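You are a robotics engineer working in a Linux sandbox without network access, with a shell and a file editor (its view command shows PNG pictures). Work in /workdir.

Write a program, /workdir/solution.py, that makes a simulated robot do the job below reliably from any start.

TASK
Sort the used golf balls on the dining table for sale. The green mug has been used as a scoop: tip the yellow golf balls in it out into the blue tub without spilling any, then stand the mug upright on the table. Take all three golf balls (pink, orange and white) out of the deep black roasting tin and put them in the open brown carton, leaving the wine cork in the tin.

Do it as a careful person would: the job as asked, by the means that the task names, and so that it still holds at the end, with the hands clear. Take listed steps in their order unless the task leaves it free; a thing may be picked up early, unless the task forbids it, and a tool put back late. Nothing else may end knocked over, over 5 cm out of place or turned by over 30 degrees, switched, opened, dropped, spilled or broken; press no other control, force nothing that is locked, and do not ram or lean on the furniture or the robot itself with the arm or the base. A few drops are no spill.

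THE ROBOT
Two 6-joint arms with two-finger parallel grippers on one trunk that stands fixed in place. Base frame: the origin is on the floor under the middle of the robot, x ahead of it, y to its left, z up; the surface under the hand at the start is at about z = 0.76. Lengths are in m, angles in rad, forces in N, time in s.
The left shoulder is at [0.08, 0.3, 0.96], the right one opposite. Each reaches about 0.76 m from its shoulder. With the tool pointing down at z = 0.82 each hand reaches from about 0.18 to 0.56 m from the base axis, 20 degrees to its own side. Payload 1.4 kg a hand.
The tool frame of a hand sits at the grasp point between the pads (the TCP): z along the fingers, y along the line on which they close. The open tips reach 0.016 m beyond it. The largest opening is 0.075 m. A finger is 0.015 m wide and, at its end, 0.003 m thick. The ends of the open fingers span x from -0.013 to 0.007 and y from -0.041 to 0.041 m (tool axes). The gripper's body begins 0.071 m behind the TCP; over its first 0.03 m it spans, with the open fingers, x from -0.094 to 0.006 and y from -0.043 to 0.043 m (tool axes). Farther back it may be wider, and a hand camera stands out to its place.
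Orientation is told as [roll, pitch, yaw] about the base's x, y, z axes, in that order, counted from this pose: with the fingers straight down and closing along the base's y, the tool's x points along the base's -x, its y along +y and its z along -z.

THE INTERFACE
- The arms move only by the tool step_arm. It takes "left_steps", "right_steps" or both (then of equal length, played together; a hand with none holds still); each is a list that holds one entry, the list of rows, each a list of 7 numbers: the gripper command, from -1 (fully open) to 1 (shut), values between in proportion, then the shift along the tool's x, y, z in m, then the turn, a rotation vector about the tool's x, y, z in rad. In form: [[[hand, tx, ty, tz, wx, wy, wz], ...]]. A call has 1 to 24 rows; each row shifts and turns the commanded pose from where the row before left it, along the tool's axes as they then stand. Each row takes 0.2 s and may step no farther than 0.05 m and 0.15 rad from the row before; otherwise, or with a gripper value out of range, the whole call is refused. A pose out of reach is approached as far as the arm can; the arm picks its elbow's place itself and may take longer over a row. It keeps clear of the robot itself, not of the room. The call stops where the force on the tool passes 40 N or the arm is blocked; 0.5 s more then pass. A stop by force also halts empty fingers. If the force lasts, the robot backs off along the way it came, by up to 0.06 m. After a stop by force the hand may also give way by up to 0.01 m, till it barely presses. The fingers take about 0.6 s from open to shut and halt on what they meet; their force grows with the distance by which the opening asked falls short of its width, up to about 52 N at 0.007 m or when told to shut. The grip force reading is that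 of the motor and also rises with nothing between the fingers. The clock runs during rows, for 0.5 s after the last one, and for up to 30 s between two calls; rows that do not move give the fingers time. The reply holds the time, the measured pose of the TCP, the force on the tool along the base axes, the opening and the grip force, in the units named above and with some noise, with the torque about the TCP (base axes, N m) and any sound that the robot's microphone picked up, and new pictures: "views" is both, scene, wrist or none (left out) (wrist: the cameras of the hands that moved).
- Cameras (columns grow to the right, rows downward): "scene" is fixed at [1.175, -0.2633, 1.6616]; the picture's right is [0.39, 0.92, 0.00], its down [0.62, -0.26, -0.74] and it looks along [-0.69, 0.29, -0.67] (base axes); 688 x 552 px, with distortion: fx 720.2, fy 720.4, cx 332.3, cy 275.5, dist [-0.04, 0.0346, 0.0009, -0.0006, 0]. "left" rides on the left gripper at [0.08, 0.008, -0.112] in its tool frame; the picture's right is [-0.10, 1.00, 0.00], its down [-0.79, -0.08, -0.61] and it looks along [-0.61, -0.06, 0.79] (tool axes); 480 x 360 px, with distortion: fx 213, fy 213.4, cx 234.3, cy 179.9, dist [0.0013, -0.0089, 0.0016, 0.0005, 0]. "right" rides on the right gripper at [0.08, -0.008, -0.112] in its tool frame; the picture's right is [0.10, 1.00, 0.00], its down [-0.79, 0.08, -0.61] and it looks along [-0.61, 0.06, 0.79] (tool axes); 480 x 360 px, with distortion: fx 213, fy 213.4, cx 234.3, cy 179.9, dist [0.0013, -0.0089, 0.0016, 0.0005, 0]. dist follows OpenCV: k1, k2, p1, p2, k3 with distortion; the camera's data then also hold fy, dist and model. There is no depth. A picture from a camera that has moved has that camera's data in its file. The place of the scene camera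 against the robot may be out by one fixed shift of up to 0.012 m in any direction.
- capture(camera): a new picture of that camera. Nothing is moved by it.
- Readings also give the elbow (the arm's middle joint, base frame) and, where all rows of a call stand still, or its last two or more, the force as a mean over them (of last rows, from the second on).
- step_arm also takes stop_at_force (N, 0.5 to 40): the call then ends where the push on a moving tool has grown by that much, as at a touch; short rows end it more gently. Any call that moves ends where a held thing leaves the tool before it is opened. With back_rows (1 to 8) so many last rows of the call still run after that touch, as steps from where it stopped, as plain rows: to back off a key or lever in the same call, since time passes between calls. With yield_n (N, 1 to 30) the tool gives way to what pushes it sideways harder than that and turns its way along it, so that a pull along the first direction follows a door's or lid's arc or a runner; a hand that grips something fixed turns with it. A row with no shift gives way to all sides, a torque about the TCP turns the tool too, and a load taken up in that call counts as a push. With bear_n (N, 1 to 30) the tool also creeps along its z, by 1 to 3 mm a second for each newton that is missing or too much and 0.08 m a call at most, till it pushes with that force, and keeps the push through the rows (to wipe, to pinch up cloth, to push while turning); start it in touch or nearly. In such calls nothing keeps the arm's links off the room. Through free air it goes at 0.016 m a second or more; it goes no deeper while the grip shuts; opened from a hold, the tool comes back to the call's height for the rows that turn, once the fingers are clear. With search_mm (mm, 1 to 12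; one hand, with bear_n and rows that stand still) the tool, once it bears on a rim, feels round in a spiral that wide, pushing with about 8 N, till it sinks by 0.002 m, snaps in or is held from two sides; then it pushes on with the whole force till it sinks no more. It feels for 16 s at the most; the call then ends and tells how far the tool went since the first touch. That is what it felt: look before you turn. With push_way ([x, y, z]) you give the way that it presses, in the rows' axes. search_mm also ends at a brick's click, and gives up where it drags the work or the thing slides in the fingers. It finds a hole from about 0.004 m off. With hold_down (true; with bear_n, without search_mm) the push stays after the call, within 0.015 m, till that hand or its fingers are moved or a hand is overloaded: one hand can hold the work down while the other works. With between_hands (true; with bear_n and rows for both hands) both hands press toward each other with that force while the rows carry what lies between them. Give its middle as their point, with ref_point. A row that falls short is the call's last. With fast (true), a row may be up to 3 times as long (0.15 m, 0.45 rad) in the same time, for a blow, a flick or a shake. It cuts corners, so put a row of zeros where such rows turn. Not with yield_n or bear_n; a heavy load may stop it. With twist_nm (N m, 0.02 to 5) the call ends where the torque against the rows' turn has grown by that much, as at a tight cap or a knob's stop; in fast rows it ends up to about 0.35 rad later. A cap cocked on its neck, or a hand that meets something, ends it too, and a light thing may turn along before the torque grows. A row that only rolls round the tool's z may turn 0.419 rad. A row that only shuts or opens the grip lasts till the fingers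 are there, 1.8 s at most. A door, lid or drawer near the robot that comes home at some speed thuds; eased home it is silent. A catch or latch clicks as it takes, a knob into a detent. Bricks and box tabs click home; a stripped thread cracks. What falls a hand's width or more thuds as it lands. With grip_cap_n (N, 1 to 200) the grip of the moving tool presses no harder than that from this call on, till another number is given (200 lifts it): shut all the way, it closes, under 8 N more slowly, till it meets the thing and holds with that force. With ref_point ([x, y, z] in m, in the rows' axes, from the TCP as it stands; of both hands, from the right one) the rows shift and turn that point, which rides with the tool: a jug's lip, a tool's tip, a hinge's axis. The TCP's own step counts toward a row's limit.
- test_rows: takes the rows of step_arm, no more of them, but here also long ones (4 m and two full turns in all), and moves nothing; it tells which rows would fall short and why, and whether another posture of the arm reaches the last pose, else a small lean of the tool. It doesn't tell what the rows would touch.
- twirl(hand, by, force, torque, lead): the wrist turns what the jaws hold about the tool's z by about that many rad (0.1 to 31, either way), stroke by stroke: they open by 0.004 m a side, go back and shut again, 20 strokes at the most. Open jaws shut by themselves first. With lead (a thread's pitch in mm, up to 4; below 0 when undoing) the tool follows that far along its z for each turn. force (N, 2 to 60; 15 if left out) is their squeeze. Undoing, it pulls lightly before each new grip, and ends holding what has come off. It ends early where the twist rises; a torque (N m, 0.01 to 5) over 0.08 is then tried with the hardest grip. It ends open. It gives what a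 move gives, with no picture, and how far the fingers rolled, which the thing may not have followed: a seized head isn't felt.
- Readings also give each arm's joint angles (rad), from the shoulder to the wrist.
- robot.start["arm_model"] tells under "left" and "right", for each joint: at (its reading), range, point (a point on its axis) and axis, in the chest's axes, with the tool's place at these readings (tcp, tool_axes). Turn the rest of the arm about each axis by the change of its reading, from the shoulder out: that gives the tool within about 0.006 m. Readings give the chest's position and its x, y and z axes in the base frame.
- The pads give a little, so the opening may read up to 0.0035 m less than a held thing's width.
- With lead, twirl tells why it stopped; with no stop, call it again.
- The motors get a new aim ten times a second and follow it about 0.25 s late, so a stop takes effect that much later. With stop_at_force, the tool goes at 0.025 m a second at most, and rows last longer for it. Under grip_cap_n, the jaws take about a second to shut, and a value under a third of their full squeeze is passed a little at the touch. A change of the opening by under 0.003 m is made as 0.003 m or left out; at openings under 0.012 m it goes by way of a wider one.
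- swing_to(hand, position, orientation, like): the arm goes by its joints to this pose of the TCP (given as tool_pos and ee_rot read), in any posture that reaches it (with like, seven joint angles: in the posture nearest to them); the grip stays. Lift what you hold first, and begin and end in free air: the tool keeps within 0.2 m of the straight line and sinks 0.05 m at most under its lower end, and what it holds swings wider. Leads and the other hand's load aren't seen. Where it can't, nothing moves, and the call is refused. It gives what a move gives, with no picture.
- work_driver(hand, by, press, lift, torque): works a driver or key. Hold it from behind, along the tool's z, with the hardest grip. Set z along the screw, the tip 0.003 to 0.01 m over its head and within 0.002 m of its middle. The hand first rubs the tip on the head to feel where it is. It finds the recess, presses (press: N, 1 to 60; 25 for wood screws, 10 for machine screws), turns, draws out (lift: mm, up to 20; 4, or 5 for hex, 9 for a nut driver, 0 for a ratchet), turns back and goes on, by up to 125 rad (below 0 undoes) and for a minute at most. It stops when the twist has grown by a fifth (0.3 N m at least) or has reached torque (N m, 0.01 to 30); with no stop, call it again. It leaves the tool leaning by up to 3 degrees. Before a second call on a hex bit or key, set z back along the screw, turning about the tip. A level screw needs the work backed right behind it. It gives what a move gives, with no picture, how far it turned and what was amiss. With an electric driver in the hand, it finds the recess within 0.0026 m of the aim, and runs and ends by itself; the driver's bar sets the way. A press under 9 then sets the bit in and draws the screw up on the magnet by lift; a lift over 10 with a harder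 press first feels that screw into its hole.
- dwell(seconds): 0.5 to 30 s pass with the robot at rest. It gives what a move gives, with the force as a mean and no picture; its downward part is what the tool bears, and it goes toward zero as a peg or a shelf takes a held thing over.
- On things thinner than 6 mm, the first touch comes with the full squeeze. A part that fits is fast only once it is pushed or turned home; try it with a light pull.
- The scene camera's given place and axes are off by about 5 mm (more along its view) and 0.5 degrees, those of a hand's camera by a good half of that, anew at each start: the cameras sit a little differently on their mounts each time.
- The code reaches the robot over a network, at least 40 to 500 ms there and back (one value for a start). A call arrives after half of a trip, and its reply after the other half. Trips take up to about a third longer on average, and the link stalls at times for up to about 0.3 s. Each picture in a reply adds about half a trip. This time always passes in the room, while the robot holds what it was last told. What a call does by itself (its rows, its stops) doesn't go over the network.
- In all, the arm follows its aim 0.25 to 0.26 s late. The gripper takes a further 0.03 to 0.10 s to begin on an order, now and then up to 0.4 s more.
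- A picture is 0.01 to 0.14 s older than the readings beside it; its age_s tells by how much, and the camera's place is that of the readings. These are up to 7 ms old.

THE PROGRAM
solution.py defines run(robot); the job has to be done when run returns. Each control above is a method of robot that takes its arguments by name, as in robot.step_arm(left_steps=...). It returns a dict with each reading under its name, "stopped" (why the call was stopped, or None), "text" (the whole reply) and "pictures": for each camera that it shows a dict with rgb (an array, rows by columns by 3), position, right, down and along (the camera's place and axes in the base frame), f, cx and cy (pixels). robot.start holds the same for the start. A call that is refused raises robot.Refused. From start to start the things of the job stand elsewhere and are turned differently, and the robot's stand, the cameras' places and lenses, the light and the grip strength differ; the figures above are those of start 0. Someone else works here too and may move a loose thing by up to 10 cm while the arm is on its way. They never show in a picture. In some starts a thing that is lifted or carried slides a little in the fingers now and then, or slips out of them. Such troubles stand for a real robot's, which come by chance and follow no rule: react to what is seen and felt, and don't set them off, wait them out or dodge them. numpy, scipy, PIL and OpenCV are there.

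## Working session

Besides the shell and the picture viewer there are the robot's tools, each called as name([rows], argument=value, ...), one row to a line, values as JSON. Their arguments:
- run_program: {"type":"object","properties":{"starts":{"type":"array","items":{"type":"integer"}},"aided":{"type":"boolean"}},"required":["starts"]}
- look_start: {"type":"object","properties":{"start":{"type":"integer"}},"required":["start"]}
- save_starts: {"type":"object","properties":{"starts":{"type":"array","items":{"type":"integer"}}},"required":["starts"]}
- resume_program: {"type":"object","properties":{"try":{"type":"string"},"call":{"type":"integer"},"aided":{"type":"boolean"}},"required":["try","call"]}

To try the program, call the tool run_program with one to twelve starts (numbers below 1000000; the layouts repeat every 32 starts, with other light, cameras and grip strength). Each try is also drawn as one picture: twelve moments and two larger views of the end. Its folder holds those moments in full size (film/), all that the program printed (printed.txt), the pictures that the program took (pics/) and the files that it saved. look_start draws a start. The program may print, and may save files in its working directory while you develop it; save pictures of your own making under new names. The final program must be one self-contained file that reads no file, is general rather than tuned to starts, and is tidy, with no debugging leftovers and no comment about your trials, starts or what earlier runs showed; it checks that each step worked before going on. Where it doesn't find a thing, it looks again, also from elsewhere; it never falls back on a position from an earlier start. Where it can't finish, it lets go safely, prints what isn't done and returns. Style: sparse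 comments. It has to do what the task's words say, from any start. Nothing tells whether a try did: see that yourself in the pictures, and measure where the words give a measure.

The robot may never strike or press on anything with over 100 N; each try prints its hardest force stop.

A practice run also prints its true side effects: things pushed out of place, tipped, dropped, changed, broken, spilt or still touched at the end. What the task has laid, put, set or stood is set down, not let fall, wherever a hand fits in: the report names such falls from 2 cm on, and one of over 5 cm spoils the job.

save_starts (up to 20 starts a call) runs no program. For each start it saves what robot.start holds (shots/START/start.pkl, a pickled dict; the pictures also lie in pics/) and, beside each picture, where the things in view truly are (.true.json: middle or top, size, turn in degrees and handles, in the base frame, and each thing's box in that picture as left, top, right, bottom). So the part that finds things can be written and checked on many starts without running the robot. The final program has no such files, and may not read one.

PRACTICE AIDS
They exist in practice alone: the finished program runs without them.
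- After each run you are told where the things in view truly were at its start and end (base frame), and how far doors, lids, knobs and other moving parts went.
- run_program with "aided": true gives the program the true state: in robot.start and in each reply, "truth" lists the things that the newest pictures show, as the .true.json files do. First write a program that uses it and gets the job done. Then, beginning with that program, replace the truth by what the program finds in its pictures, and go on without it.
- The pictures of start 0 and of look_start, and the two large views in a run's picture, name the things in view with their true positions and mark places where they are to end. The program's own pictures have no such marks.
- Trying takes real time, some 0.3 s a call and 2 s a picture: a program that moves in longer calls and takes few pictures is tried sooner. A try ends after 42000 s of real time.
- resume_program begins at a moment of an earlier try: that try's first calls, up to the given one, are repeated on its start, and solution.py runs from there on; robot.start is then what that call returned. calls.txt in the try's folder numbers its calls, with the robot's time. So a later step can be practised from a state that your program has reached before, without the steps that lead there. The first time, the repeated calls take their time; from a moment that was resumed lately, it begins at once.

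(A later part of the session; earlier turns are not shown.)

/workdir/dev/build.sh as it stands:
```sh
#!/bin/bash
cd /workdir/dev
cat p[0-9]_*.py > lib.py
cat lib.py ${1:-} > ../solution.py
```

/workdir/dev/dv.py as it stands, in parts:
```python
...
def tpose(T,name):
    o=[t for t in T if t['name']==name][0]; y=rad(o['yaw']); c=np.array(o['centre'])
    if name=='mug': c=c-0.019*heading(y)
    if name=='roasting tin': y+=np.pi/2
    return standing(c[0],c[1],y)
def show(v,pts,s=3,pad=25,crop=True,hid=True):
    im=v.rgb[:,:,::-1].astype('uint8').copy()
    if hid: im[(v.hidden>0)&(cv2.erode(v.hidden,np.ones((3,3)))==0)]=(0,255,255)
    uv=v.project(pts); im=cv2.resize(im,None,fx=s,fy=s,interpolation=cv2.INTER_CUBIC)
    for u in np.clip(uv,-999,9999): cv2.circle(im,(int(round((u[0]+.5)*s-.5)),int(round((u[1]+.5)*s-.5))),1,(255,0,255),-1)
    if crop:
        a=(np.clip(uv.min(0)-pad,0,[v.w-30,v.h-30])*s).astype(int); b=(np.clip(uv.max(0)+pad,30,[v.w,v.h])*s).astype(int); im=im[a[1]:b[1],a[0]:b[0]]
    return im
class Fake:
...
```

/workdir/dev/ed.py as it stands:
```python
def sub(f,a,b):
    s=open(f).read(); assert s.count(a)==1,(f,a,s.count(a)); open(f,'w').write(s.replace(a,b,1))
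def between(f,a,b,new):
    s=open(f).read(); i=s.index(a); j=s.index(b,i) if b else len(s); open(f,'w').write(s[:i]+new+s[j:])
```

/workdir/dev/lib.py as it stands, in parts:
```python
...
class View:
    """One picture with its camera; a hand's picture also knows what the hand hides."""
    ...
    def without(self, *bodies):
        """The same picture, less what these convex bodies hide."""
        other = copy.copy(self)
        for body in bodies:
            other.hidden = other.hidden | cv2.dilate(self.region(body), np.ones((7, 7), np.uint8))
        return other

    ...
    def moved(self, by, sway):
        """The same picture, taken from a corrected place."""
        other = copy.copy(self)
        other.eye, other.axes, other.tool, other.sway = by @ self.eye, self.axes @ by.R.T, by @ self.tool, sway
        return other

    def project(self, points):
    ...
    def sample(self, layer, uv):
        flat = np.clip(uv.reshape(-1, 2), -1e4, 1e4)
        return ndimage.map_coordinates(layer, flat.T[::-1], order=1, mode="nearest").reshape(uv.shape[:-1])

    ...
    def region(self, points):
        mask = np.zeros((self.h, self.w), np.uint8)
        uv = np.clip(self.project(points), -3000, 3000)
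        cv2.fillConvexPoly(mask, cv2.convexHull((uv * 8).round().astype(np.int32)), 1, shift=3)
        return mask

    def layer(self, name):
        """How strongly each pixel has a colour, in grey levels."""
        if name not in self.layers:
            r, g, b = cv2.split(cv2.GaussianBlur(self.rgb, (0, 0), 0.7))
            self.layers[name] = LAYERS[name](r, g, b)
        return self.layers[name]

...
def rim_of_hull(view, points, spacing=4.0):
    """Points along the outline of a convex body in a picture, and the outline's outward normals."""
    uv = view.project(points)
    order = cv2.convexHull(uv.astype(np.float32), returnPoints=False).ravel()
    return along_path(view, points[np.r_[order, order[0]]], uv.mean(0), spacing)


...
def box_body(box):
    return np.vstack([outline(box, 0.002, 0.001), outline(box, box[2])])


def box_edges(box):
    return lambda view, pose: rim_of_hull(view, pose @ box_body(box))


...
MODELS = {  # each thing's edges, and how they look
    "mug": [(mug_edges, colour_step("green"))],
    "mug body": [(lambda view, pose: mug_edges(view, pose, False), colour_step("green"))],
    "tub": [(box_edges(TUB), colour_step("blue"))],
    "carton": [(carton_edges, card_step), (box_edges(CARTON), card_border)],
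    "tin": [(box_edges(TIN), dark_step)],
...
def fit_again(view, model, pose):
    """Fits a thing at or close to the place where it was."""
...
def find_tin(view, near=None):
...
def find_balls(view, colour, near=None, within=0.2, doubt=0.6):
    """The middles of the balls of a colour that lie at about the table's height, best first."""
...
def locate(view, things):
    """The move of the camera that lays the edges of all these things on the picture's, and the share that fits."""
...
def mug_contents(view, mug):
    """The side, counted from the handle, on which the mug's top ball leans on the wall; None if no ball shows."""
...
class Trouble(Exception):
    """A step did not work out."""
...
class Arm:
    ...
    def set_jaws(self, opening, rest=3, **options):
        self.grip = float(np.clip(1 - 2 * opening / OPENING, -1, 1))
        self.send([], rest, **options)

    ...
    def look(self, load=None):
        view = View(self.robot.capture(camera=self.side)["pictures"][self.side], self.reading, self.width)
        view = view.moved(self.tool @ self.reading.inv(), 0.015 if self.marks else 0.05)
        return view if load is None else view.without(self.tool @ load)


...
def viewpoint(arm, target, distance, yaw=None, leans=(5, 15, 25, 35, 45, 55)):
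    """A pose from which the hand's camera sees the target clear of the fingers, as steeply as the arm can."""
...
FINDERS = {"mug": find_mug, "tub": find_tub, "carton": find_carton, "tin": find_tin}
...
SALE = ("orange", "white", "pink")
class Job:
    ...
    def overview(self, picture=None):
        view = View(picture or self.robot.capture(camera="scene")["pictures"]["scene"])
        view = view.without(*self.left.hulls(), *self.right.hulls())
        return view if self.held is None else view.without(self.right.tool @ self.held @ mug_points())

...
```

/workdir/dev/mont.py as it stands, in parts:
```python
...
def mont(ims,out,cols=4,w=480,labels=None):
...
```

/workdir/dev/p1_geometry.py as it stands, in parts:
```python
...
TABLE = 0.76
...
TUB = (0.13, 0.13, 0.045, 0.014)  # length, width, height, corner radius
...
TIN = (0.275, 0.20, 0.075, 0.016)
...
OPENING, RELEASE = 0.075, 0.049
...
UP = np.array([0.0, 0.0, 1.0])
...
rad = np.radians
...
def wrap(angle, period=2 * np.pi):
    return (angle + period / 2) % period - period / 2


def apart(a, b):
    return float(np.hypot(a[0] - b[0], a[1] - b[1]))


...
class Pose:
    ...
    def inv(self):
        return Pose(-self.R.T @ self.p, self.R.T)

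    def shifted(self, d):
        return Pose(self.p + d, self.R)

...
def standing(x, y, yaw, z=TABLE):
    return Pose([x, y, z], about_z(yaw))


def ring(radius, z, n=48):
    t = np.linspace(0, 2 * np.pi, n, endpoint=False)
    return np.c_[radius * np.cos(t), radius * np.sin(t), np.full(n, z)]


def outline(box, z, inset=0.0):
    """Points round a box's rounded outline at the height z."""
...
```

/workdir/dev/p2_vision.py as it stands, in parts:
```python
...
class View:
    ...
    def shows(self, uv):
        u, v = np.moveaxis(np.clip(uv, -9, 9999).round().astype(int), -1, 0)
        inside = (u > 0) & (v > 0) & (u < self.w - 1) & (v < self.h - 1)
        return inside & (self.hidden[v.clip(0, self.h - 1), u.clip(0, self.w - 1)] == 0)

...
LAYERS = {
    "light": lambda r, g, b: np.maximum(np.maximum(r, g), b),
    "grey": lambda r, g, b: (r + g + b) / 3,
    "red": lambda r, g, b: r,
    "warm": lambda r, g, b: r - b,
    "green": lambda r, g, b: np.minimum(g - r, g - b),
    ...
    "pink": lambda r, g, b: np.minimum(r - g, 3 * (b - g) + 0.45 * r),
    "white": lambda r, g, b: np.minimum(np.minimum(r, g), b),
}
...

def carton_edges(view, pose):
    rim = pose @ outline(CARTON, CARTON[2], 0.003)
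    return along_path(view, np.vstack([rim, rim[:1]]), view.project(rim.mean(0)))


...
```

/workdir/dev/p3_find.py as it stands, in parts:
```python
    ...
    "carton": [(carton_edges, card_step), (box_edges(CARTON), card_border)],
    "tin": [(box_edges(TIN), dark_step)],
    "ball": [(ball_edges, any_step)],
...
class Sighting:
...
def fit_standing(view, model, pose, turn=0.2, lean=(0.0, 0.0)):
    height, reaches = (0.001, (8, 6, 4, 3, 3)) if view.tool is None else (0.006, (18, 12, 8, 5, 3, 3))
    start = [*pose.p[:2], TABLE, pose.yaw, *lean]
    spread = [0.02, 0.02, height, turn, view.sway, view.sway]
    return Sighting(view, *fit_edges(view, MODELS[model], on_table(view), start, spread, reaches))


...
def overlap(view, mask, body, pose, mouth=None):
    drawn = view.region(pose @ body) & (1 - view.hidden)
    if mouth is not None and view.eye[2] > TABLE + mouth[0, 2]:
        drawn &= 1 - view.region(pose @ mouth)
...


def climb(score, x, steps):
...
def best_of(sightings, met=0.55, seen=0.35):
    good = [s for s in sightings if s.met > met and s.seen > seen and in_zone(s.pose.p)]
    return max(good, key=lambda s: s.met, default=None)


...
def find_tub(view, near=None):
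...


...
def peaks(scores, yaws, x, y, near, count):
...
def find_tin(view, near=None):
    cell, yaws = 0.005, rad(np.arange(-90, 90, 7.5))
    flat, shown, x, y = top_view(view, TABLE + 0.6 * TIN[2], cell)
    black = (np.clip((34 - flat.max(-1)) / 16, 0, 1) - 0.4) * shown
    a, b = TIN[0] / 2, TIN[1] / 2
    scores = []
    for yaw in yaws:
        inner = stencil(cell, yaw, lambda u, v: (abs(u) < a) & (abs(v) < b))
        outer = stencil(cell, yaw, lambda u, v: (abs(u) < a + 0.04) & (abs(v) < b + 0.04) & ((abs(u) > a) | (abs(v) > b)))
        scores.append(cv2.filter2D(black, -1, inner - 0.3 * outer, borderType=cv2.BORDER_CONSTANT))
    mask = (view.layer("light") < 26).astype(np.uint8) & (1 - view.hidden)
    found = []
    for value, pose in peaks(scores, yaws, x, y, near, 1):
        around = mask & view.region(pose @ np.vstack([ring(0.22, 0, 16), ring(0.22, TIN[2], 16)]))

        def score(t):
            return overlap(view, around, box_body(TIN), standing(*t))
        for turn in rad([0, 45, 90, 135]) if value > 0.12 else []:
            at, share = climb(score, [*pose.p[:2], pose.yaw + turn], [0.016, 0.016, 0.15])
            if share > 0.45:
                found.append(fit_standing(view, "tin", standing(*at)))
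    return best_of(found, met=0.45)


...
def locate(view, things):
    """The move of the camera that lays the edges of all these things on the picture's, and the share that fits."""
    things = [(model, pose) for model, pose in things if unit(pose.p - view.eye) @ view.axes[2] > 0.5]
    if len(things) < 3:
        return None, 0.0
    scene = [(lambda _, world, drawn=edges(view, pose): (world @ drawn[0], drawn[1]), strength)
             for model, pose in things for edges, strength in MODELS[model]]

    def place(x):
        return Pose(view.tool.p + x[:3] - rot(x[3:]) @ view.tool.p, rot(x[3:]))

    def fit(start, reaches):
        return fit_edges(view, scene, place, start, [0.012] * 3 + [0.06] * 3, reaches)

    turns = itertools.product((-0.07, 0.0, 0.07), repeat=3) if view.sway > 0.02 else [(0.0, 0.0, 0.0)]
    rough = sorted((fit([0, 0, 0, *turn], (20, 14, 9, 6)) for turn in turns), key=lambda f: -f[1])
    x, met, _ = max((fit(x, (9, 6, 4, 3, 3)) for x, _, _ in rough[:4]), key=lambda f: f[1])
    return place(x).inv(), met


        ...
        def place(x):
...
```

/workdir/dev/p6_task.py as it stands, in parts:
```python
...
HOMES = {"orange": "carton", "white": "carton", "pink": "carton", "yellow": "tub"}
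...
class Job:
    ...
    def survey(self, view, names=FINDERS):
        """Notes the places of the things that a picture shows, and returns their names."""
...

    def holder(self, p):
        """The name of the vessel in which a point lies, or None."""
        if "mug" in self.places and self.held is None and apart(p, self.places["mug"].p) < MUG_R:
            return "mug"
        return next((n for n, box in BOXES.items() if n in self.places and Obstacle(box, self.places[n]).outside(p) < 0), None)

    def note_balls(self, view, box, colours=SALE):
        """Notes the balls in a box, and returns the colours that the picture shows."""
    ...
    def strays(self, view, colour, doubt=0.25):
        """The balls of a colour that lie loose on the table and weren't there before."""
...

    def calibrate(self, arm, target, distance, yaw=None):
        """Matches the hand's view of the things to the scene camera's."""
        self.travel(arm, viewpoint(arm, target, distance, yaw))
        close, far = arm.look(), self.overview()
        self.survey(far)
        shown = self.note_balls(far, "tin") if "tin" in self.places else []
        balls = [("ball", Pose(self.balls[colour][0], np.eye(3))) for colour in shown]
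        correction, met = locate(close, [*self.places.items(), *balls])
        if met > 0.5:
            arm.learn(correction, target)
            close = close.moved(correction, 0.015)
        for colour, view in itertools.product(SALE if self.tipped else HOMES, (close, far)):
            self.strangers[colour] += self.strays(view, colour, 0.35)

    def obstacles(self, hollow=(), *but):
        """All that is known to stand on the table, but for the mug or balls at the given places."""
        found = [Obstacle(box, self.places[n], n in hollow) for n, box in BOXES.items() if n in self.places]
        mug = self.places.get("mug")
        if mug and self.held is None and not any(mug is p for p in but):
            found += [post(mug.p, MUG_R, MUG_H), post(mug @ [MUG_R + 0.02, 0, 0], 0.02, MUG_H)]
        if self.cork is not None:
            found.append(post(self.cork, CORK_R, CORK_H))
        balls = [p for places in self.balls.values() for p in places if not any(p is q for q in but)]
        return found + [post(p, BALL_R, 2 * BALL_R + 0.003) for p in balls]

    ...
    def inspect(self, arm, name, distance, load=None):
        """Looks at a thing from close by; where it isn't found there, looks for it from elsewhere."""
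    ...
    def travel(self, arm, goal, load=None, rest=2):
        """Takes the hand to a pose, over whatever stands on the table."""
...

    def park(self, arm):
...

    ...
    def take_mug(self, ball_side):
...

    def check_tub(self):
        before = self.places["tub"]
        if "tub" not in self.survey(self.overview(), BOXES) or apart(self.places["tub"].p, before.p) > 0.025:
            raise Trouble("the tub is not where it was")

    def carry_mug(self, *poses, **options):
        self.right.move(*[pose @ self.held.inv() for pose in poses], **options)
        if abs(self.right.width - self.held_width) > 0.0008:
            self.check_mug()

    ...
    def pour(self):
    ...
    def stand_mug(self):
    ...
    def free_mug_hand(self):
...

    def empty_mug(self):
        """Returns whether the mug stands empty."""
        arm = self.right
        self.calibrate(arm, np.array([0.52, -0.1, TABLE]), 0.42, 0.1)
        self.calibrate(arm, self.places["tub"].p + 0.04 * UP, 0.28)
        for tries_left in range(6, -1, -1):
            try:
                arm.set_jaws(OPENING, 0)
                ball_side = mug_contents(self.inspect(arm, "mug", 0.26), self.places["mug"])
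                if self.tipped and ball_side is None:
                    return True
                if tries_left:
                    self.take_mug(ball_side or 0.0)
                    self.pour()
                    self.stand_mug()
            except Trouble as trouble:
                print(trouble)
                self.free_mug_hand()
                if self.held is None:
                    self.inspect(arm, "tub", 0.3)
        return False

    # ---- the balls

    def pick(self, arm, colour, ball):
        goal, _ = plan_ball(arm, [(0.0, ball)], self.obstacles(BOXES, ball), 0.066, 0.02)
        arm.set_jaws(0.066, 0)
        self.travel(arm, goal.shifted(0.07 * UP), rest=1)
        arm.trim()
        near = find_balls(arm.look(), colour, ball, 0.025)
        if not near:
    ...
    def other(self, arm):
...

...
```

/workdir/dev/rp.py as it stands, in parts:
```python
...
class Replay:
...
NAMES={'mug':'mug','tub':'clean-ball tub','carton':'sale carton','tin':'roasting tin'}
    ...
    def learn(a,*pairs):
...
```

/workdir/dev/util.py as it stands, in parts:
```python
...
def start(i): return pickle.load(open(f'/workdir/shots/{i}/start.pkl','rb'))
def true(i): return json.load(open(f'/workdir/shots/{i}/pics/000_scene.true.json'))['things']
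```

```bash
cd /workdir/dev; cat > t30.py <<'E'
from rp import *
ims=[];labs=[]
for a in sys.argv[1:]:
    s,k=a.split(':'); s=int(s)
    st=start(s); j=Job(Fake(st)); v=j.overview(st['pictures']['scene']); t=FINDERS[k](v)
    t2=fit_again(v,k,tpose(true(s),NAMES[k])); p=t.pose if t else t2.pose
    ims.append(show(v,np.vstack([e(v,p)[0] for e,_ in MODELS[k]]),s=1,crop=False)); labs.append(f'{s} {t and round(t.met,2)} {t and round(t.seen,2)} true {t2.met:.2f} {t2.seen:.2f}')
mont(ims,'m.png',3,620,labs)
E
python t30.py 1001:tub 158513:tub 315826:tub 231119:tub 842:tin 37503:tin
```

```text
(no output)
```

View /workdir/dev/m.png

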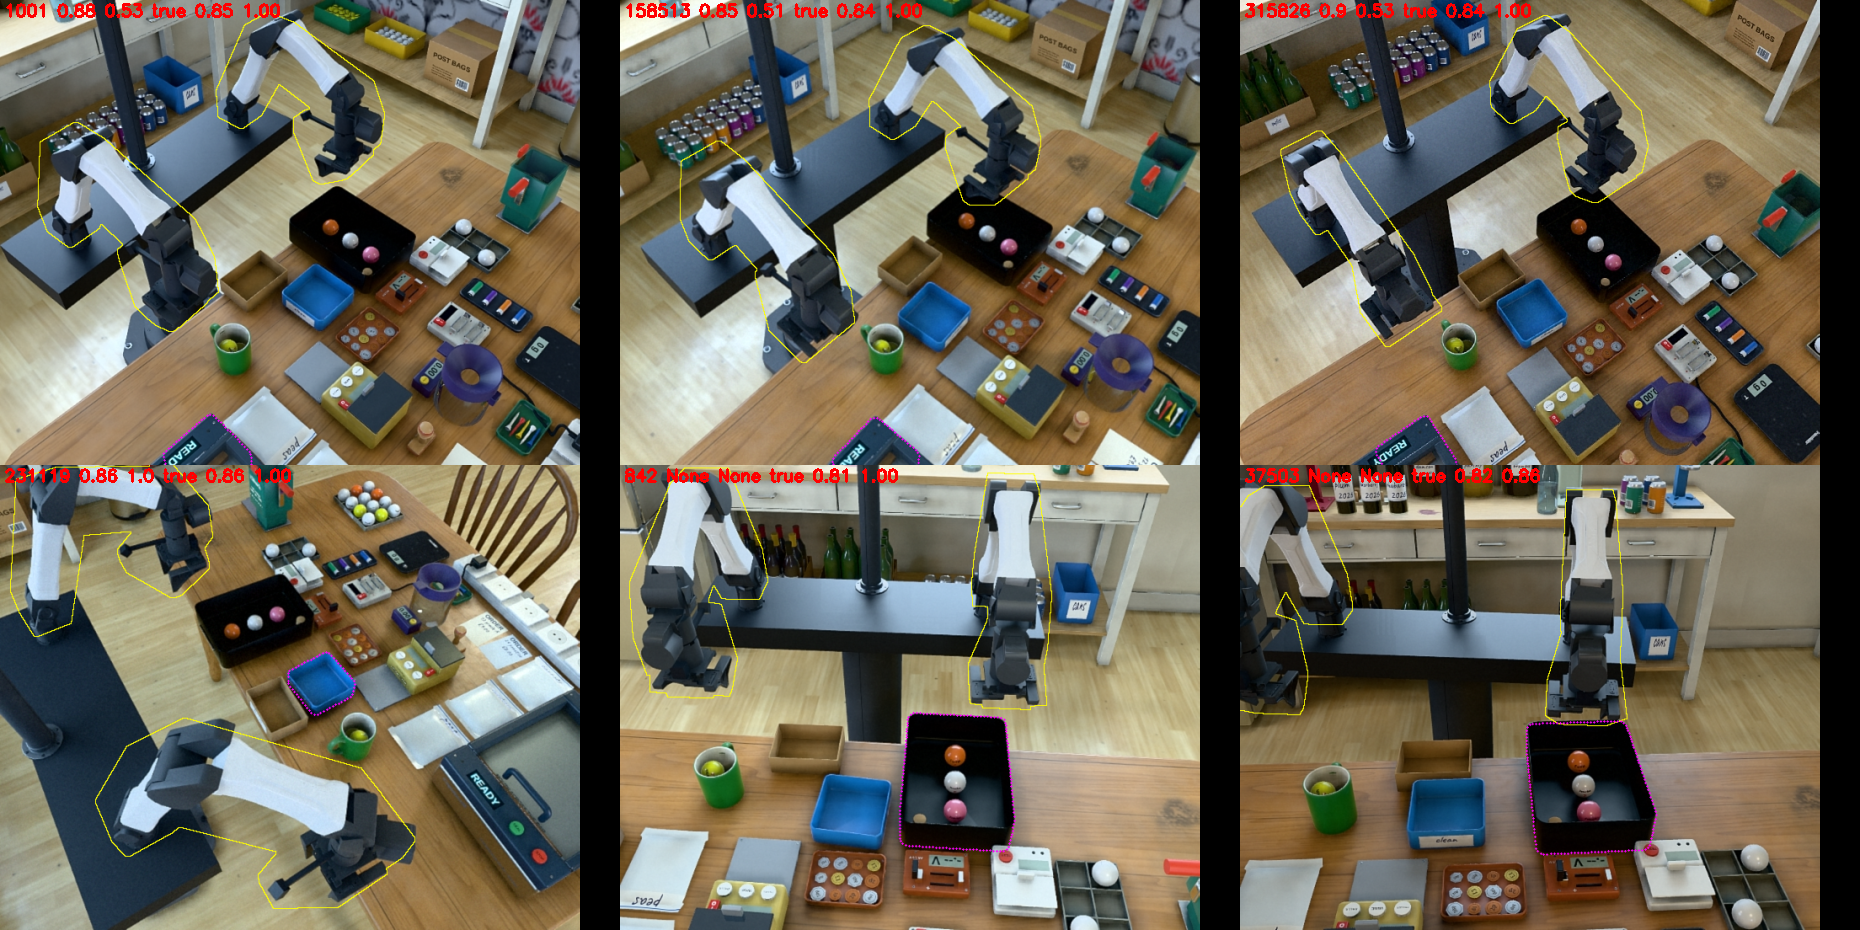

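```bash
cd /workdir/dev; cat > t31.py <<'E'
from rp import *
ims=[];labs=[]
def box(x,y,z): return np.array(list(itertools.product(x,y,z)))
for s in (842,231119,14,400002,19,70106):
    st=start(s); j=Job(Fake(st)); v=View(st['pictures']['scene']).without(box((-.07,.07),(-.07,.07),(0.1,.86)),box((-.08,.13),(-.39,.39),(.83,.9)))
    t=tpose(true(s),'roasting tin'); t=fit_again(v,'tin',t).pose
    m=v.region(t@box_body(TIN))>0
    print(s,np.percentile(v.layer('light')[m],[10,25,50,75,85]),st['chest position'])
    ims.append(show(v,box_edges(TIN)(v,t)[0],s=1,crop=False)); labs.append(f'{s}')
mont(ims,'m.png',3,620,labs)
E
python t31.py
```

```text
842 [ 1.0884  2.7065 12.52   60.1359 74.9098] [0.0, -0.0001, 0.9602]
231119 [ 0.9453  2.0185  4.6571 15.2758 31.1333] [0.0, -0.0002, 0.96]
14 [ 0.8638  3.5564  8.113  24.1879 56.5231] [0.0001, -0.0001, 0.9599]
400002 [ 0.6589  2.0058 10.0998 55.4148 71.9054] [-0.0001, -0.0001, 0.9601]
19 [ 0.4287  1.673  10.3678 24.804  41.0093] [0.0, 0.0001, 0.9599]
70106 [ 0.6182  1.4838  7.4117 21.0596 45.2597] [-0.0, 0.0001, 0.96]
```

View /workdir/dev/m.png

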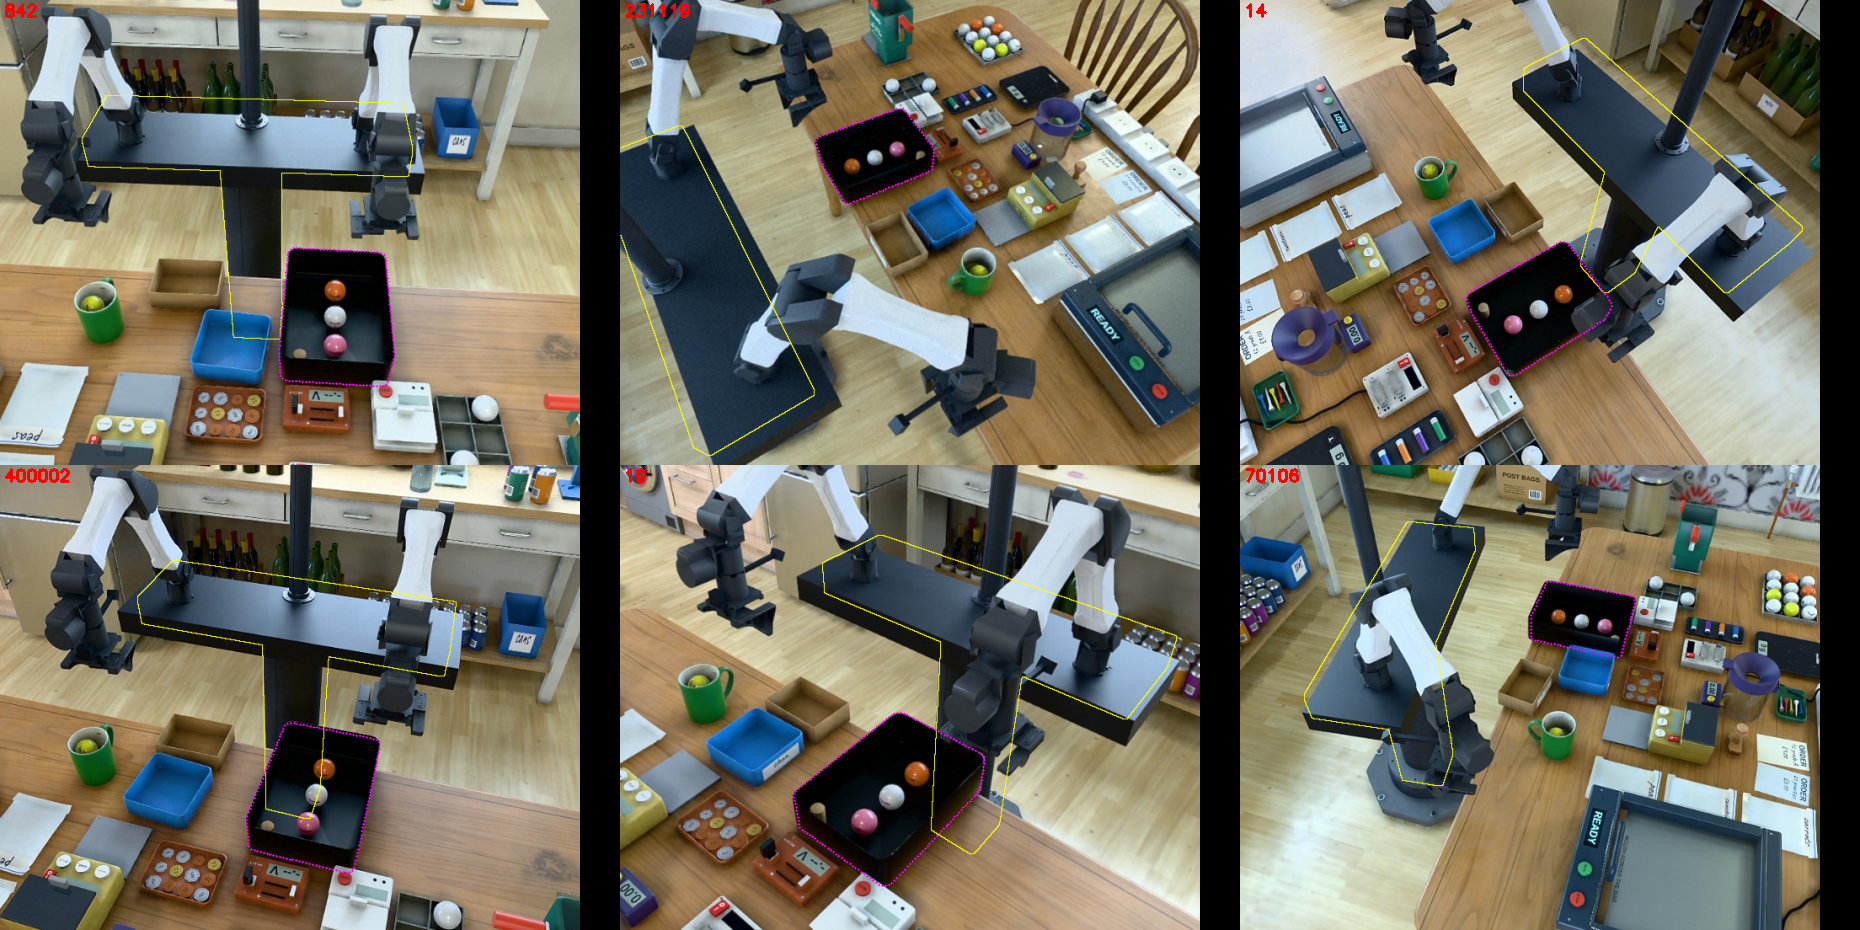

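```bash
cd /workdir/dev; cat ed.py; python - <<'E'
from ed import *
sub('p3_find.py','''    return max(good, key=lambda s: s.met, default=None)''','''    return max(good, key=lambda s: s.met + 0.5 * s.seen, default=None)''')
sub('p3_find.py','''    black = (np.clip((34 - flat.max(-1)) / 16, 0, 1) - 0.4) * shown
''','''    black = (LAYERS["black"](*cv2.split(flat)) - 0.4) * shown
''')
sub('p3_find.py','''    mask = (view.layer("light") < 26).astype(np.uint8) & (1 - view.hidden)
    found = []
    for value, pose in peaks(scores, yaws, x, y, near, 1):
        around = mask & view.region(pose @ np.vstack([ring(0.22, 0, 16), ring(0.22, TIN[2], 16)]))

        def score(t):
            return overlap(view, around, box_body(TIN), standing(*t))
        for turn in rad([0, 45, 90, 135]) if value > 0.12 else []:
            at, share = climb(score, [*pose.p[:2], pose.yaw + turn], [0.016, 0.016, 0.15])
            if share > 0.45:
                found.append(fit_standing(view, "tin", standing(*at)))
    return best_of(found, met=0.45)
''','''    (value, pose), = peaks(scores, yaws, x, y, near, 1)
    if value < 0.15:
        return None
    around = view.region(pose @ np.vstack([ring(0.22, 0, 16), ring(0.22, TIN[2], 16)])) & (1 - view.hidden)
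    around &= (view.layer("black") > 0.6).astype(np.uint8) | (view.layer("black") > 0.4) & view.region(pose @ box_body(TIN))

    def score(t):
        return overlap(view, around, box_body(TIN), standing(*t))
    rough = [climb(score, [*pose.p[:2], pose.yaw + turn], [0.016, 0.016, 0.15]) for turn in rad([0, 45, 90, 135])]
    return best_of([fit_standing(view, "tin", standing(*at)) for at, share in rough if share > 0.45], met=0.45)
''')
sub('p2_vision.py','''    "white": lambda''','''    "black": lambda r, g, b: np.maximum(np.clip((34 - np.maximum(r, b)) / 16, 0, 1), 0.55 * (b < 100) * (abs(b - r - 6) < 16)),
    "white": lambda''')
E
./build.sh; cat > t32.py <<'E'
from rp import *
from multiprocessing import Pool
K=sys.argv[1:]
def one(s):
    st=start(s); j=Job(Fake(st)); v=j.overview(st['pictures']['scene']); T=true(s); out=[]
    for k in K:
        t=FINDERS[k](v); t2=fit_again(v,k,tpose(T,NAMES[k]))
        if not t: out.append(f'{k} missing (true {t2.met:.2f} {t2.seen:.2f})'); continue
        e=apart(t.pose.p,t2.pose.p)*1e3
        if e>6 or t.met<.65: out.append(f'{k} {e:.0f} met {t.met:.2f} {t.seen:.2f} (true {t2.met:.2f} {t2.seen:.2f})')
    return s,out
cv2.setNumThreads(1)
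with Pool(2) as p:
    for s,o in p.imap(one,sorted(map(int,os.listdir('../shots')))):
        if o: print(s,o)
E
time python t32.py tin tub
```

```text
def sub(f,a,b):
    s=open(f).read(); assert s.count(a)==1,(f,a,s.count(a)); open(f,'w').write(s.replace(a,b,1))
def between(f,a,b,new):
    s=open(f).read(); i=s.index(a); j=s.index(b,i) if b else len(s); open(f,'w').write(s[:i]+new+s[j:])
19 ['tin 1 met 0.52 0.91 (true 0.56 0.91)']
28 ['tin 0 met 0.63 1.00 (true 0.61 1.00)']
31 ['tin 0 met 0.56 0.85 (true 0.56 0.85)']
842 ['tin missing (true 0.81 1.00)']
915 ['tin missing (true 0.70 0.96)']
5143 ['tin 10 met 0.63 0.90 (true 0.65 0.91)']
5178 ['tin 0 met 0.59 1.00 (true 0.59 1.00)']
5248 ['tin 1 met 0.58 0.89 (true 0.62 0.88)']
20005 ['tin missing (true 0.79 0.91)']
37503 ['tin missing (true 0.82 0.86)']
61705 ['tin 3 met 0.54 0.89 (true 0.57 0.88)']
70001 ['tin missing (true 0.40 0.86)']
70071 ['tin missing (true 0.89 0.94)']
70106 ['tin 0 met 0.64 1.00 (true 0.65 1.00)']
85907 ['tin 9 met 0.50 0.96 (true 0.63 0.99)']
122210 ['tin missing (true 0.78 0.93)']
134311 ['tin 0 met 0.62 0.85 (true 0.63 0.85)']
170614 ['tin 0 met 0.62 0.90 (true 0.62 0.90)']
243220 ['tin missing (true 0.86 0.89)']
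303725 ['tin 9 met 0.64 0.99 (true 0.64 1.00)']
327927 ['tin 0 met 0.48 0.98 (true 0.48 0.98)']
400002 ['tin 175 met 0.47 0.81 (true 0.79 0.98)']
400072 ['tin missing (true 0.90 0.86)']
436836 ['tin 0 met 0.64 0.96 (true 0.64 0.96)']
461038 ['tin missing (true 0.84 0.94)']
900007 ['tin missing (true 0.72 0.87)']
900042 ['tin missing (true 0.83 1.00)']
real	0m17.211s
user	0m32.417s
sys	0m1.053s
```

```bash
cd /workdir/dev; cat > t33.py <<'E'
from rp import *
ims=[];labs=[]
for s in (842,400002,70001,327927):
    st=start(s); j=Job(Fake(st)); v=j.overview(st['pictures']['scene'])
    t=fit_again(v,'tin',tpose(true(s),'roasting tin')).pose
    uv=v.project(t@box_body(TIN)); a=(uv.min(0)-30).clip(0).astype(int); b=(uv.max(0)+30).astype(int)
    im=v.rgb[a[1]:b[1],a[0]:b[0],::-1]; ims.append((255*(im/255)**.6).astype('uint8')); labs.append(str(s))
    ims.append(cv2.cvtColor((v.layer('black')[a[1]:b[1],a[0]:b[0]]*255).astype('uint8'),cv2.COLOR_GRAY2BGR)); labs.append('')
    m=(v.region(t@box_body(TIN))>0)&(v.layer('light')>35)&(v.layer('light')<100)
    print(s,t.p,np.percentile(v.rgb[m],[25,50,75],axis=0).ravel())
    P=lib.peaks
    def pk(*a):
        o=P(*a); print([(round(x,2),p.p,p.yaw) for x,p in o]); return o
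    lib.peaks=pk; find_tin(v); lib.peaks=P
mont(ims,'m.png',4,460,labs)
E
python t33.py
```

```text
842 [0.5498 0.2145 0.7579] [30. 40. 46. 42. 54. 62. 50. 63. 72.]
[(np.float64(0.38), array([0.48, 0.18, 0.76]), np.float64(-1.5707963267948966))]
400002 [0.5407 0.1906 0.7623] [26. 38. 46. 37. 50. 60. 46. 60. 72.]
[(np.float64(0.38), array([0.415, 0.175, 0.76 ]), np.float64(0.1308996938995747))]
70001 [0.4664 0.2741 0.761 ] [34. 31. 12. 48. 42. 49. 61. 60. 73.]
[(np.float64(0.33), array([0.4  , 0.285, 0.76 ]), np.float64(0.1308996938995747))]
327927 [0.4979 0.1836 0.761 ] [38. 22.  1. 45. 28.  9. 60. 39. 37.]
[(np.float64(0.48), array([0.46, 0.2 , 0.76]), np.float64(0.0))]
```

View /workdir/dev/m.png

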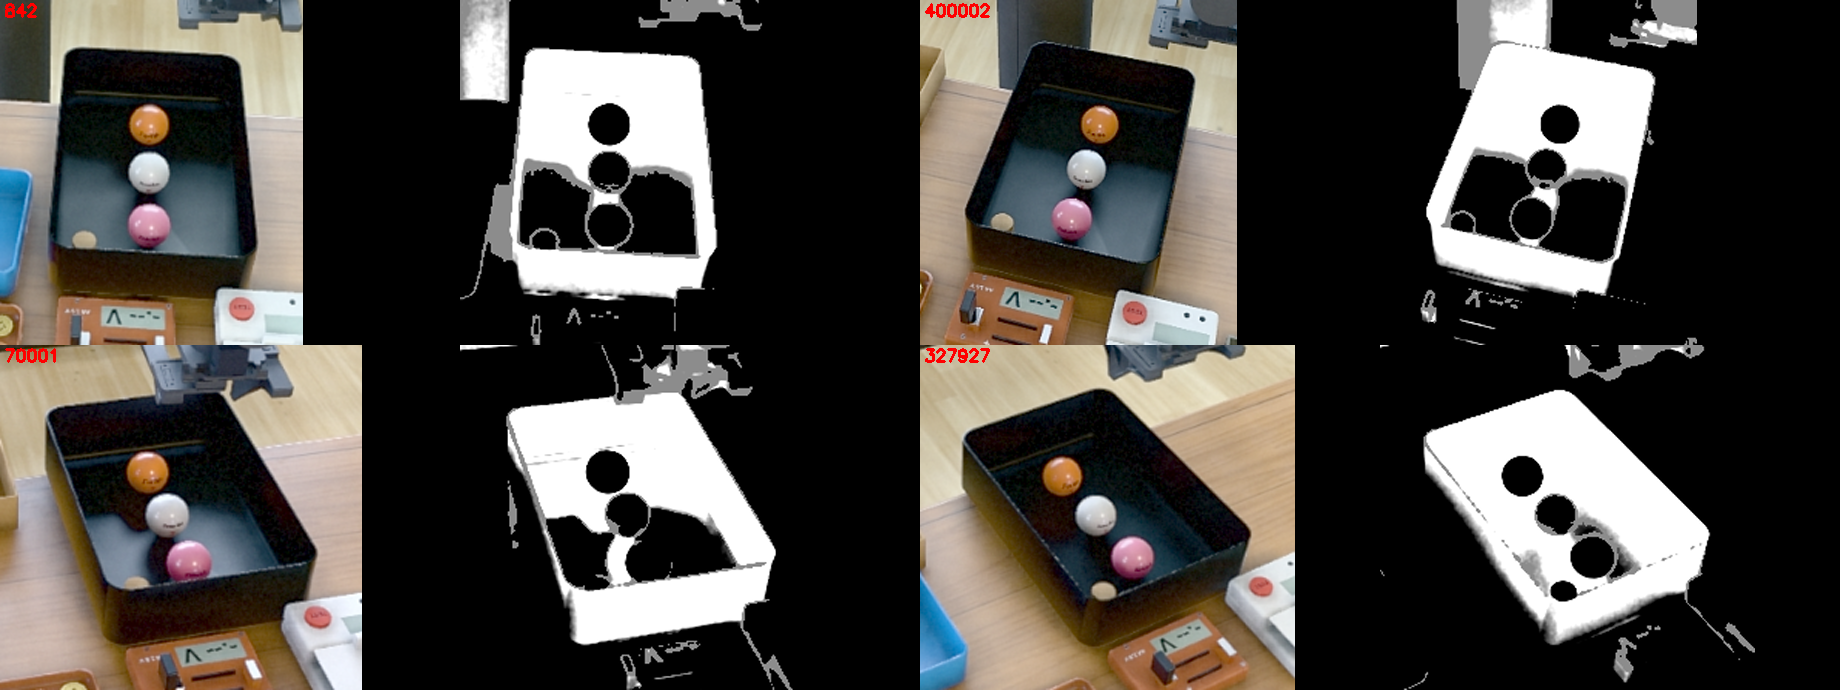

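```bash
cd /workdir/dev; python - <<'E'
from ed import *
sub('p2_vision.py','''0.55 * (b < 100) * (abs(b - r - 6) < 16))''','''0.8 * (b < 110) * (b > r) * (b < 1.4 * g))''')
sub('p3_find.py','''    around &= (view.layer("black") > 0.6).astype(np.uint8) | (view.layer("black") > 0.4) & view.region(pose @ box_body(TIN))
''','''    around &= view.layer("black") > 0.5
''')
E
./build.sh; time python t32.py tin
```

```text
19 ['tin 1 met 0.52 0.91 (true 0.56 0.91)']
26 ['tin 0 met 0.64 1.00 (true 0.64 1.00)']
28 ['tin 0 met 0.61 1.00 (true 0.61 1.00)']
31 ['tin 0 met 0.53 0.85 (true 0.56 0.85)']
5143 ['tin 10 met 0.63 0.90 (true 0.65 0.91)']
5178 ['tin 0 met 0.59 1.00 (true 0.59 1.00)']
5248 ['tin 6 met 0.55 0.89 (true 0.62 0.88)']
61705 ['tin 3 met 0.54 0.89 (true 0.57 0.88)']
70001 ['tin missing (true 0.40 0.86)']
70106 ['tin 0 met 0.64 1.00 (true 0.65 1.00)']
85907 ['tin 0 met 0.62 0.99 (true 0.63 0.99)']
134311 ['tin 0 met 0.62 0.85 (true 0.63 0.85)']
170614 ['tin 2 met 0.62 0.90 (true 0.62 0.90)']
303725 ['tin 0 met 0.63 1.00 (true 0.64 1.00)']
327927 ['tin 0 met 0.48 0.98 (true 0.48 0.98)']
436836 ['tin 0 met 0.64 0.96 (true 0.64 0.96)']
real	0m14.509s
user	0m26.858s
sys	0m0.971s
```

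```bash
cd /workdir/dev; cat > t34.py <<'E'
from rp import *
from multiprocessing import Pool
def rim_only(view,pose):
    p,n=rim_of_hull(view,pose@box_body(TIN)); k=(pose.inv()@p)[:,2]>0.3*TIN[2]
    return p[k],n[k]
def ds(th):
    def f(view,lines):
        light=view.sample(view.layer("light"),lines)
        return 2*np.gradient(light,axis=1)/6*(np.roll(light,5,axis=1)<th)
    return f
def dsb(view,lines):
    w=view.sample(view.layer("white"),lines)
    return 2*np.gradient(w,axis=1)/4*(np.roll(w,5,axis=1)<22)
V={'old':[(box_edges(TIN),dark_step)],'rim':[(rim_only,dark_step)],'min':[(box_edges(TIN),dsb)],'rimmin':[(rim_only,dsb)]}
def one(s):
    st=start(s); j=Job(Fake(st)); v=j.overview(st['pictures']['scene']); T=true(s); out=[]; m=tpose(T,NAMES['tin']); off=[]
    for c in SALE:
        b=find_balls(v,c,m.p,0.16); t=[t for t in T if c in t['name'] and 'golf' in t['name']]
        if b and t and apart(b[0],t[0]['centre'])<.06: off.append(b[0]-t[0]['centre'])
    if not off: return None
    off=np.mean(off,0)*[1,1,0]
    for k,M in V.items():
        MODELS['tin']=M; t=find_tin(v)
        out.append([apart(t.pose.p,m.p+off)*1e3,abs(np.degrees(wrap(t.pose.yaw-m.yaw,np.pi))),t.met] if t else [99,99,0])
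    return out
cv2.setNumThreads(1)
print([t['name'] for t in true(0)][:12])
with Pool(2) as p: R=np.array([r for r in p.map(one,sorted(map(int,os.listdir('../shots')))) if r])
print(len(R))
for i,k in enumerate(V): print(k,np.percentile(R[:,i,0],[50,90,97,100]).round(1),np.percentile(R[:,i,1],[50,90,100]).round(1),np.percentile(R[:,i,2],[0,3,10,50]).round(2))
E
time python t34.py
```

```text
['mug', 'clean-ball tub', 'muddy golf ball', 'golf ball', 'dining table', 'muddy golf ball', 'sale carton', 'muddy golf ball', 'muddy golf ball', 'roasting tin', 'wine cork', 'monoxide detector test button']
0Traceback (most recent call last):
  File "/workdir/dev/t34.py", line 30, in <module>
    for i,k in enumerate(V): print(k,np.percentile(R[:,i,0],[50,90,97,100]).round(1),np.percentile(R[:,i,1],[50,90,100]).round(1),np.percentile(R[:,i,2],[0,3,10,50]).round(2))
                                                   ~^^^^^^^
IndexError: too many indices for array: array is 1-dimensional, but 3 were indexed

real	0m7.694s
user	0m11.695s
sys	0m2.509s
```

```bash
cd /workdir/dev; sed -i "s/t=\[t for t in T if c in t\['name'\] and 'golf' in t\['name'\]\]/t=sorted([t for t in T if 'golf' in t['name']],key=lambda t:apart(t['centre'],b[0]) if b else 0)/" t34.py; time python t34.py
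```

```text
['mug', 'clean-ball tub', 'muddy golf ball', 'golf ball', 'dining table', 'muddy golf ball', 'sale carton', 'muddy golf ball', 'muddy golf ball', 'roasting tin', 'wine cork', 'monoxide detector test button']
112
old [ 2.4  6.6  8.3 99. ] [ 0.4  1.  99. ] [0.   0.54 0.63 0.85]
rim [2.6 4.4 5.4 7. ] [0.3 1.1 2.4] [0.73 0.81 0.88 0.97]
min [ 3.1  6.7 11.1 15.9] [0.3 0.9 3.7] [0.52 0.61 0.69 0.83]
rimmin [2.6 4.6 5.7 6.7] [0.4 1.1 4.2] [0.67 0.8  0.88 0.97]
real	0m49.396s
user	1m35.143s
sys	0m1.483s
```

```bash
cd /workdir/dev; python - <<'E'
from ed import *
sub('p2_vision.py','''def carton_edges(view, pose):''','''def tin_edges(view, pose):
    """The tin's outline without its foot, where the walls mirror the table."""
    points, normals = rim_of_hull(view, pose @ box_body(TIN))
    keep = (pose.inv() @ points)[:, 2] > 0.3 * TIN[2]
    return points[keep], normals[keep]


def carton_edges(view, pose):''')
sub('p3_find.py','''[(box_edges(TIN), dark_step)]''','''[(tin_edges, dark_step)]''')
sub('p3_find.py','''    return best_of([fit_standing(view, "tin", standing(*at)) for at, share in rough if share > 0.45], met=0.45)''','''    return best_of(fit_standing(view, "tin", standing(*at)) for at, share in rough if share > 0.45)''')
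sub('p3_find.py','''    turns = itertools.product((-0.07, 0.0, 0.07), repeat=3) if view.sway > 0.02 else [(0.0, 0.0, 0.0)]
    rough = sorted((fit([0, 0, 0, *turn], (20, 14, 9, 6)) for turn in turns), key=lambda f: -f[1])
    x, met, _ = max((fit(x, (9, 6, 4, 3, 3)) for x, _, _ in rough[:4]), key=lambda f: f[1])
    return place(x).inv(), met
''','''    fits = []
    for width in range(3):
        turns = [t for t in itertools.product(range(-2, 3), range(-2, 3), range(-1, 2)) if max(map(abs, t)) == width]
        rough = sorted((fit([0, 0, 0, *0.07 * np.array(t)], (20, 14, 9, 6)) for t in turns), key=lambda f: -f[1])
        fits += [fit(x, (9, 6, 4, 3, 3)) for x, _, _ in rough[:4]]
        x, met, _ = max(fits, key=lambda f: f[1])
        if met > 0.72:
            break
    return place(x).inv(), met


def tub_stays(view, tub):
    """Whether the blue that shows round the tub's place lies within its outline, however little of it shows."""
    blue = (view.layer("blue") > 0.5 * view.layer("light") + 15) & (view.region(tub @ ring(0.2, 0.02)) > view.hidden)
    inside = view.region(tub @ np.vstack([outline(TUB, z, -0.012) for z in (0.0, TUB[2])]))
    return (blue > inside).sum() < 0.04 * inside.sum()
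''')
E
./build.sh; cat > t35.py <<'E'
from rp import *
import collections
n=collections.Counter(); R=[]
for s in sorted(map(int,os.listdir('../shots'))):
    T=true(s); n[sum('golf ball' in t['name'] for t in T)]+=1
    st=start(s); j=Job(Fake(st)); v=j.overview(st['pictures']['scene']); t=find_tub(v).pose
    def f(tub):
        blue = (v.layer("blue") > 0.5 * v.layer("light") + 15) & (v.region(tub @ ring(0.2, 0.02)) > v.hidden)
        inside = v.region(tub @ np.vstack([outline(TUB, z, -0.012) for z in (0.0, TUB[2])]))
        return (blue > inside).sum()/inside.sum()
    R.append([f(t),max(f(t.shifted(d)) for d in ring(.012,0,6)),min(f(t.shifted(d)) for d in ring(.025,0,6)),min(f(t.shifted(d)) for d in ring(.035,0,6))])
print(n); print(np.percentile(R,[0,10,50,90,100],axis=0))
E
python t35.py; ls ../runs | tr '\n' ' '
```

```text
Counter({5: 63, 6: 39, 4: 10})
[[0.     0.     0.003  0.011 ]
 [0.     0.     0.0067 0.0268]
 [0.     0.     0.0188 0.0686]
 [0.     0.001  0.033  0.0805]
 [0.     0.0128 0.0394 0.0969]]
003_start0 004_start0 005_start0 006_start0 006_start7 007_start0 007_start7 008_start10 008_start15 008_start7 009_start10 009_start15 009_start3 010_start12 010_start21 010_start26 010_start29 010_start31 010_start8 011_start100 011_start101 011_start102 011_start105 011_start107 011_start109 011_start110 011_start112 011_start113 011_start114 011_start97 011_start98 012_start110 013_start110 014_start114 014_start12 014_start97 015_start114 015_start12 015_start97 
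```

```bash
cd /workdir/dev; sed -i 's/(blue > inside).sum() < 0.04 \* inside.sum()/(blue > inside).sum() < 0.025 * inside.sum()/' p3_find.py; cat > t36.py <<'E'
from rp import *
import collections
n=collections.Counter()
for s in sorted(map(int,os.listdir('../shots'))):
    T=true(s); m=tpose(T,'mug'); tin=tpose(T,'roasting tin')
    B=[t for t in T if 'golf ball' in t['name']]
    n[tuple(sorted((t['name'][:5],'mug %.3f'%(t['centre'][2]-TABLE) if apart(t['centre'],m.p)<.04 else 'tin' if apart(t['centre'],tin.p)<.14 else 'else') for t in B))]+=1
for k,v in n.items(): print(v,k)
E
python t36.py
```

```text
38 (('golf ', 'mug 0.062'), ('muddy', 'mug 0.028'), ('muddy', 'tin'), ('muddy', 'tin'), ('muddy', 'tin'))
39 (('golf ', 'mug 0.062'), ('muddy', 'else'), ('muddy', 'mug 0.028'), ('muddy', 'tin'), ('muddy', 'tin'), ('muddy', 'tin'))
25 (('golf ', 'mug 0.062'), ('muddy', 'else'), ('muddy', 'tin'), ('muddy', 'tin'), ('muddy', 'tin'))
10 (('golf ', 'mug 0.062'), ('muddy', 'tin'), ('muddy', 'tin'), ('muddy', 'tin'))
```

```bash
cd /workdir/dev; python - <<'E'
from ed import *
f='p6_task.py'
between(f,'    def calibrate(self','    def obstacles(self','''    def calibrate(self, arm, name):
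        """Matches the hand's view of the things to the scene camera's, from above them all and from close to one."""
        middle, thing = np.array([0.52, 0.1 * arm.sign, TABLE]), self.place(name).p + 0.04 * UP
        for target, distance, yaw in [(middle, 0.42, -0.1 * arm.sign), (thing, 0.28, None), (thing, 0.36, None), (middle, 0.36, None)]:
            self.travel(arm, viewpoint(arm, target, distance, yaw))
            close, far = arm.look(), self.overview()
            self.survey(far)
            shown = self.note_balls(far, "tin") if "tin" in self.places else []
            balls = [("ball", Pose(self.balls[colour][0], np.eye(3))) for colour in shown]
            correction, met = locate(close, [*self.places.items(), *balls])
            if met > 0.5:
                arm.learn(correction, target)
                close = close.moved(correction, 0.015)
                self.survey(close, [name])
            for colour, view in itertools.product(SALE if self.tipped else HOMES, (close, far)):
                self.strangers[colour] += self.strays(view, colour, 0.35)
            if len(arm.marks) == 2:
                return

''')
sub(f,'''    def holder(self, p):''','''    def place(self, name):
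        if name not in self.places:
            arm = self.left if name == "tin" else self.right
            self.park(self.other(arm))
            self.inspect(arm, name, 0.36)
        return self.places[name]

    def holder(self, p):''')
between(f,'    def check_tub(self','    def carry_mug(','''    def check_tub(self):
        if not tub_stays(self.overview(), self.places["tub"]):
            raise Trouble("the tub is not where it was")

''')
between(f,'    def empty_mug(self','    # ---- the balls','''    def empty_mug(self):
        arm = self.right
        self.park(self.left)
        self.calibrate(arm, "tub")
        for tries_left in range(6, -1, -1):
            try:
                arm.set_jaws(OPENING, 0)
                ball_side = mug_contents(self.inspect(arm, "mug", 0.26), self.places["mug"])
                if self.tipped and ball_side is None:
                    return
                if tries_left:
                    self.take_mug(ball_side or 0.0)
                    self.pour()
                    self.stand_mug()
            except Trouble as trouble:
                print(trouble)
                self.free_mug_hand()
                self.inspect(arm, "tub", 0.3)
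        raise Trouble("the mug is not empty")

''')
E
grep -n "def free_mug_hand" -A 13 p6_task.py
```

```text
246:    def free_mug_hand(self):
247-        arm = self.right
248-        for _ in range(3):
249-            try:
250-                if self.held is not None and arm.holds_mug():
251-                    self.stand_mug()
252-                elif arm.goal.p[2] < TABLE + 0.14 or self.held is not None:
253-                    self.leave_mug()
254-                return
255-            except Trouble as trouble:
256-                print(trouble)
257-
258-    def empty_mug(self):
259-        arm = self.right
```

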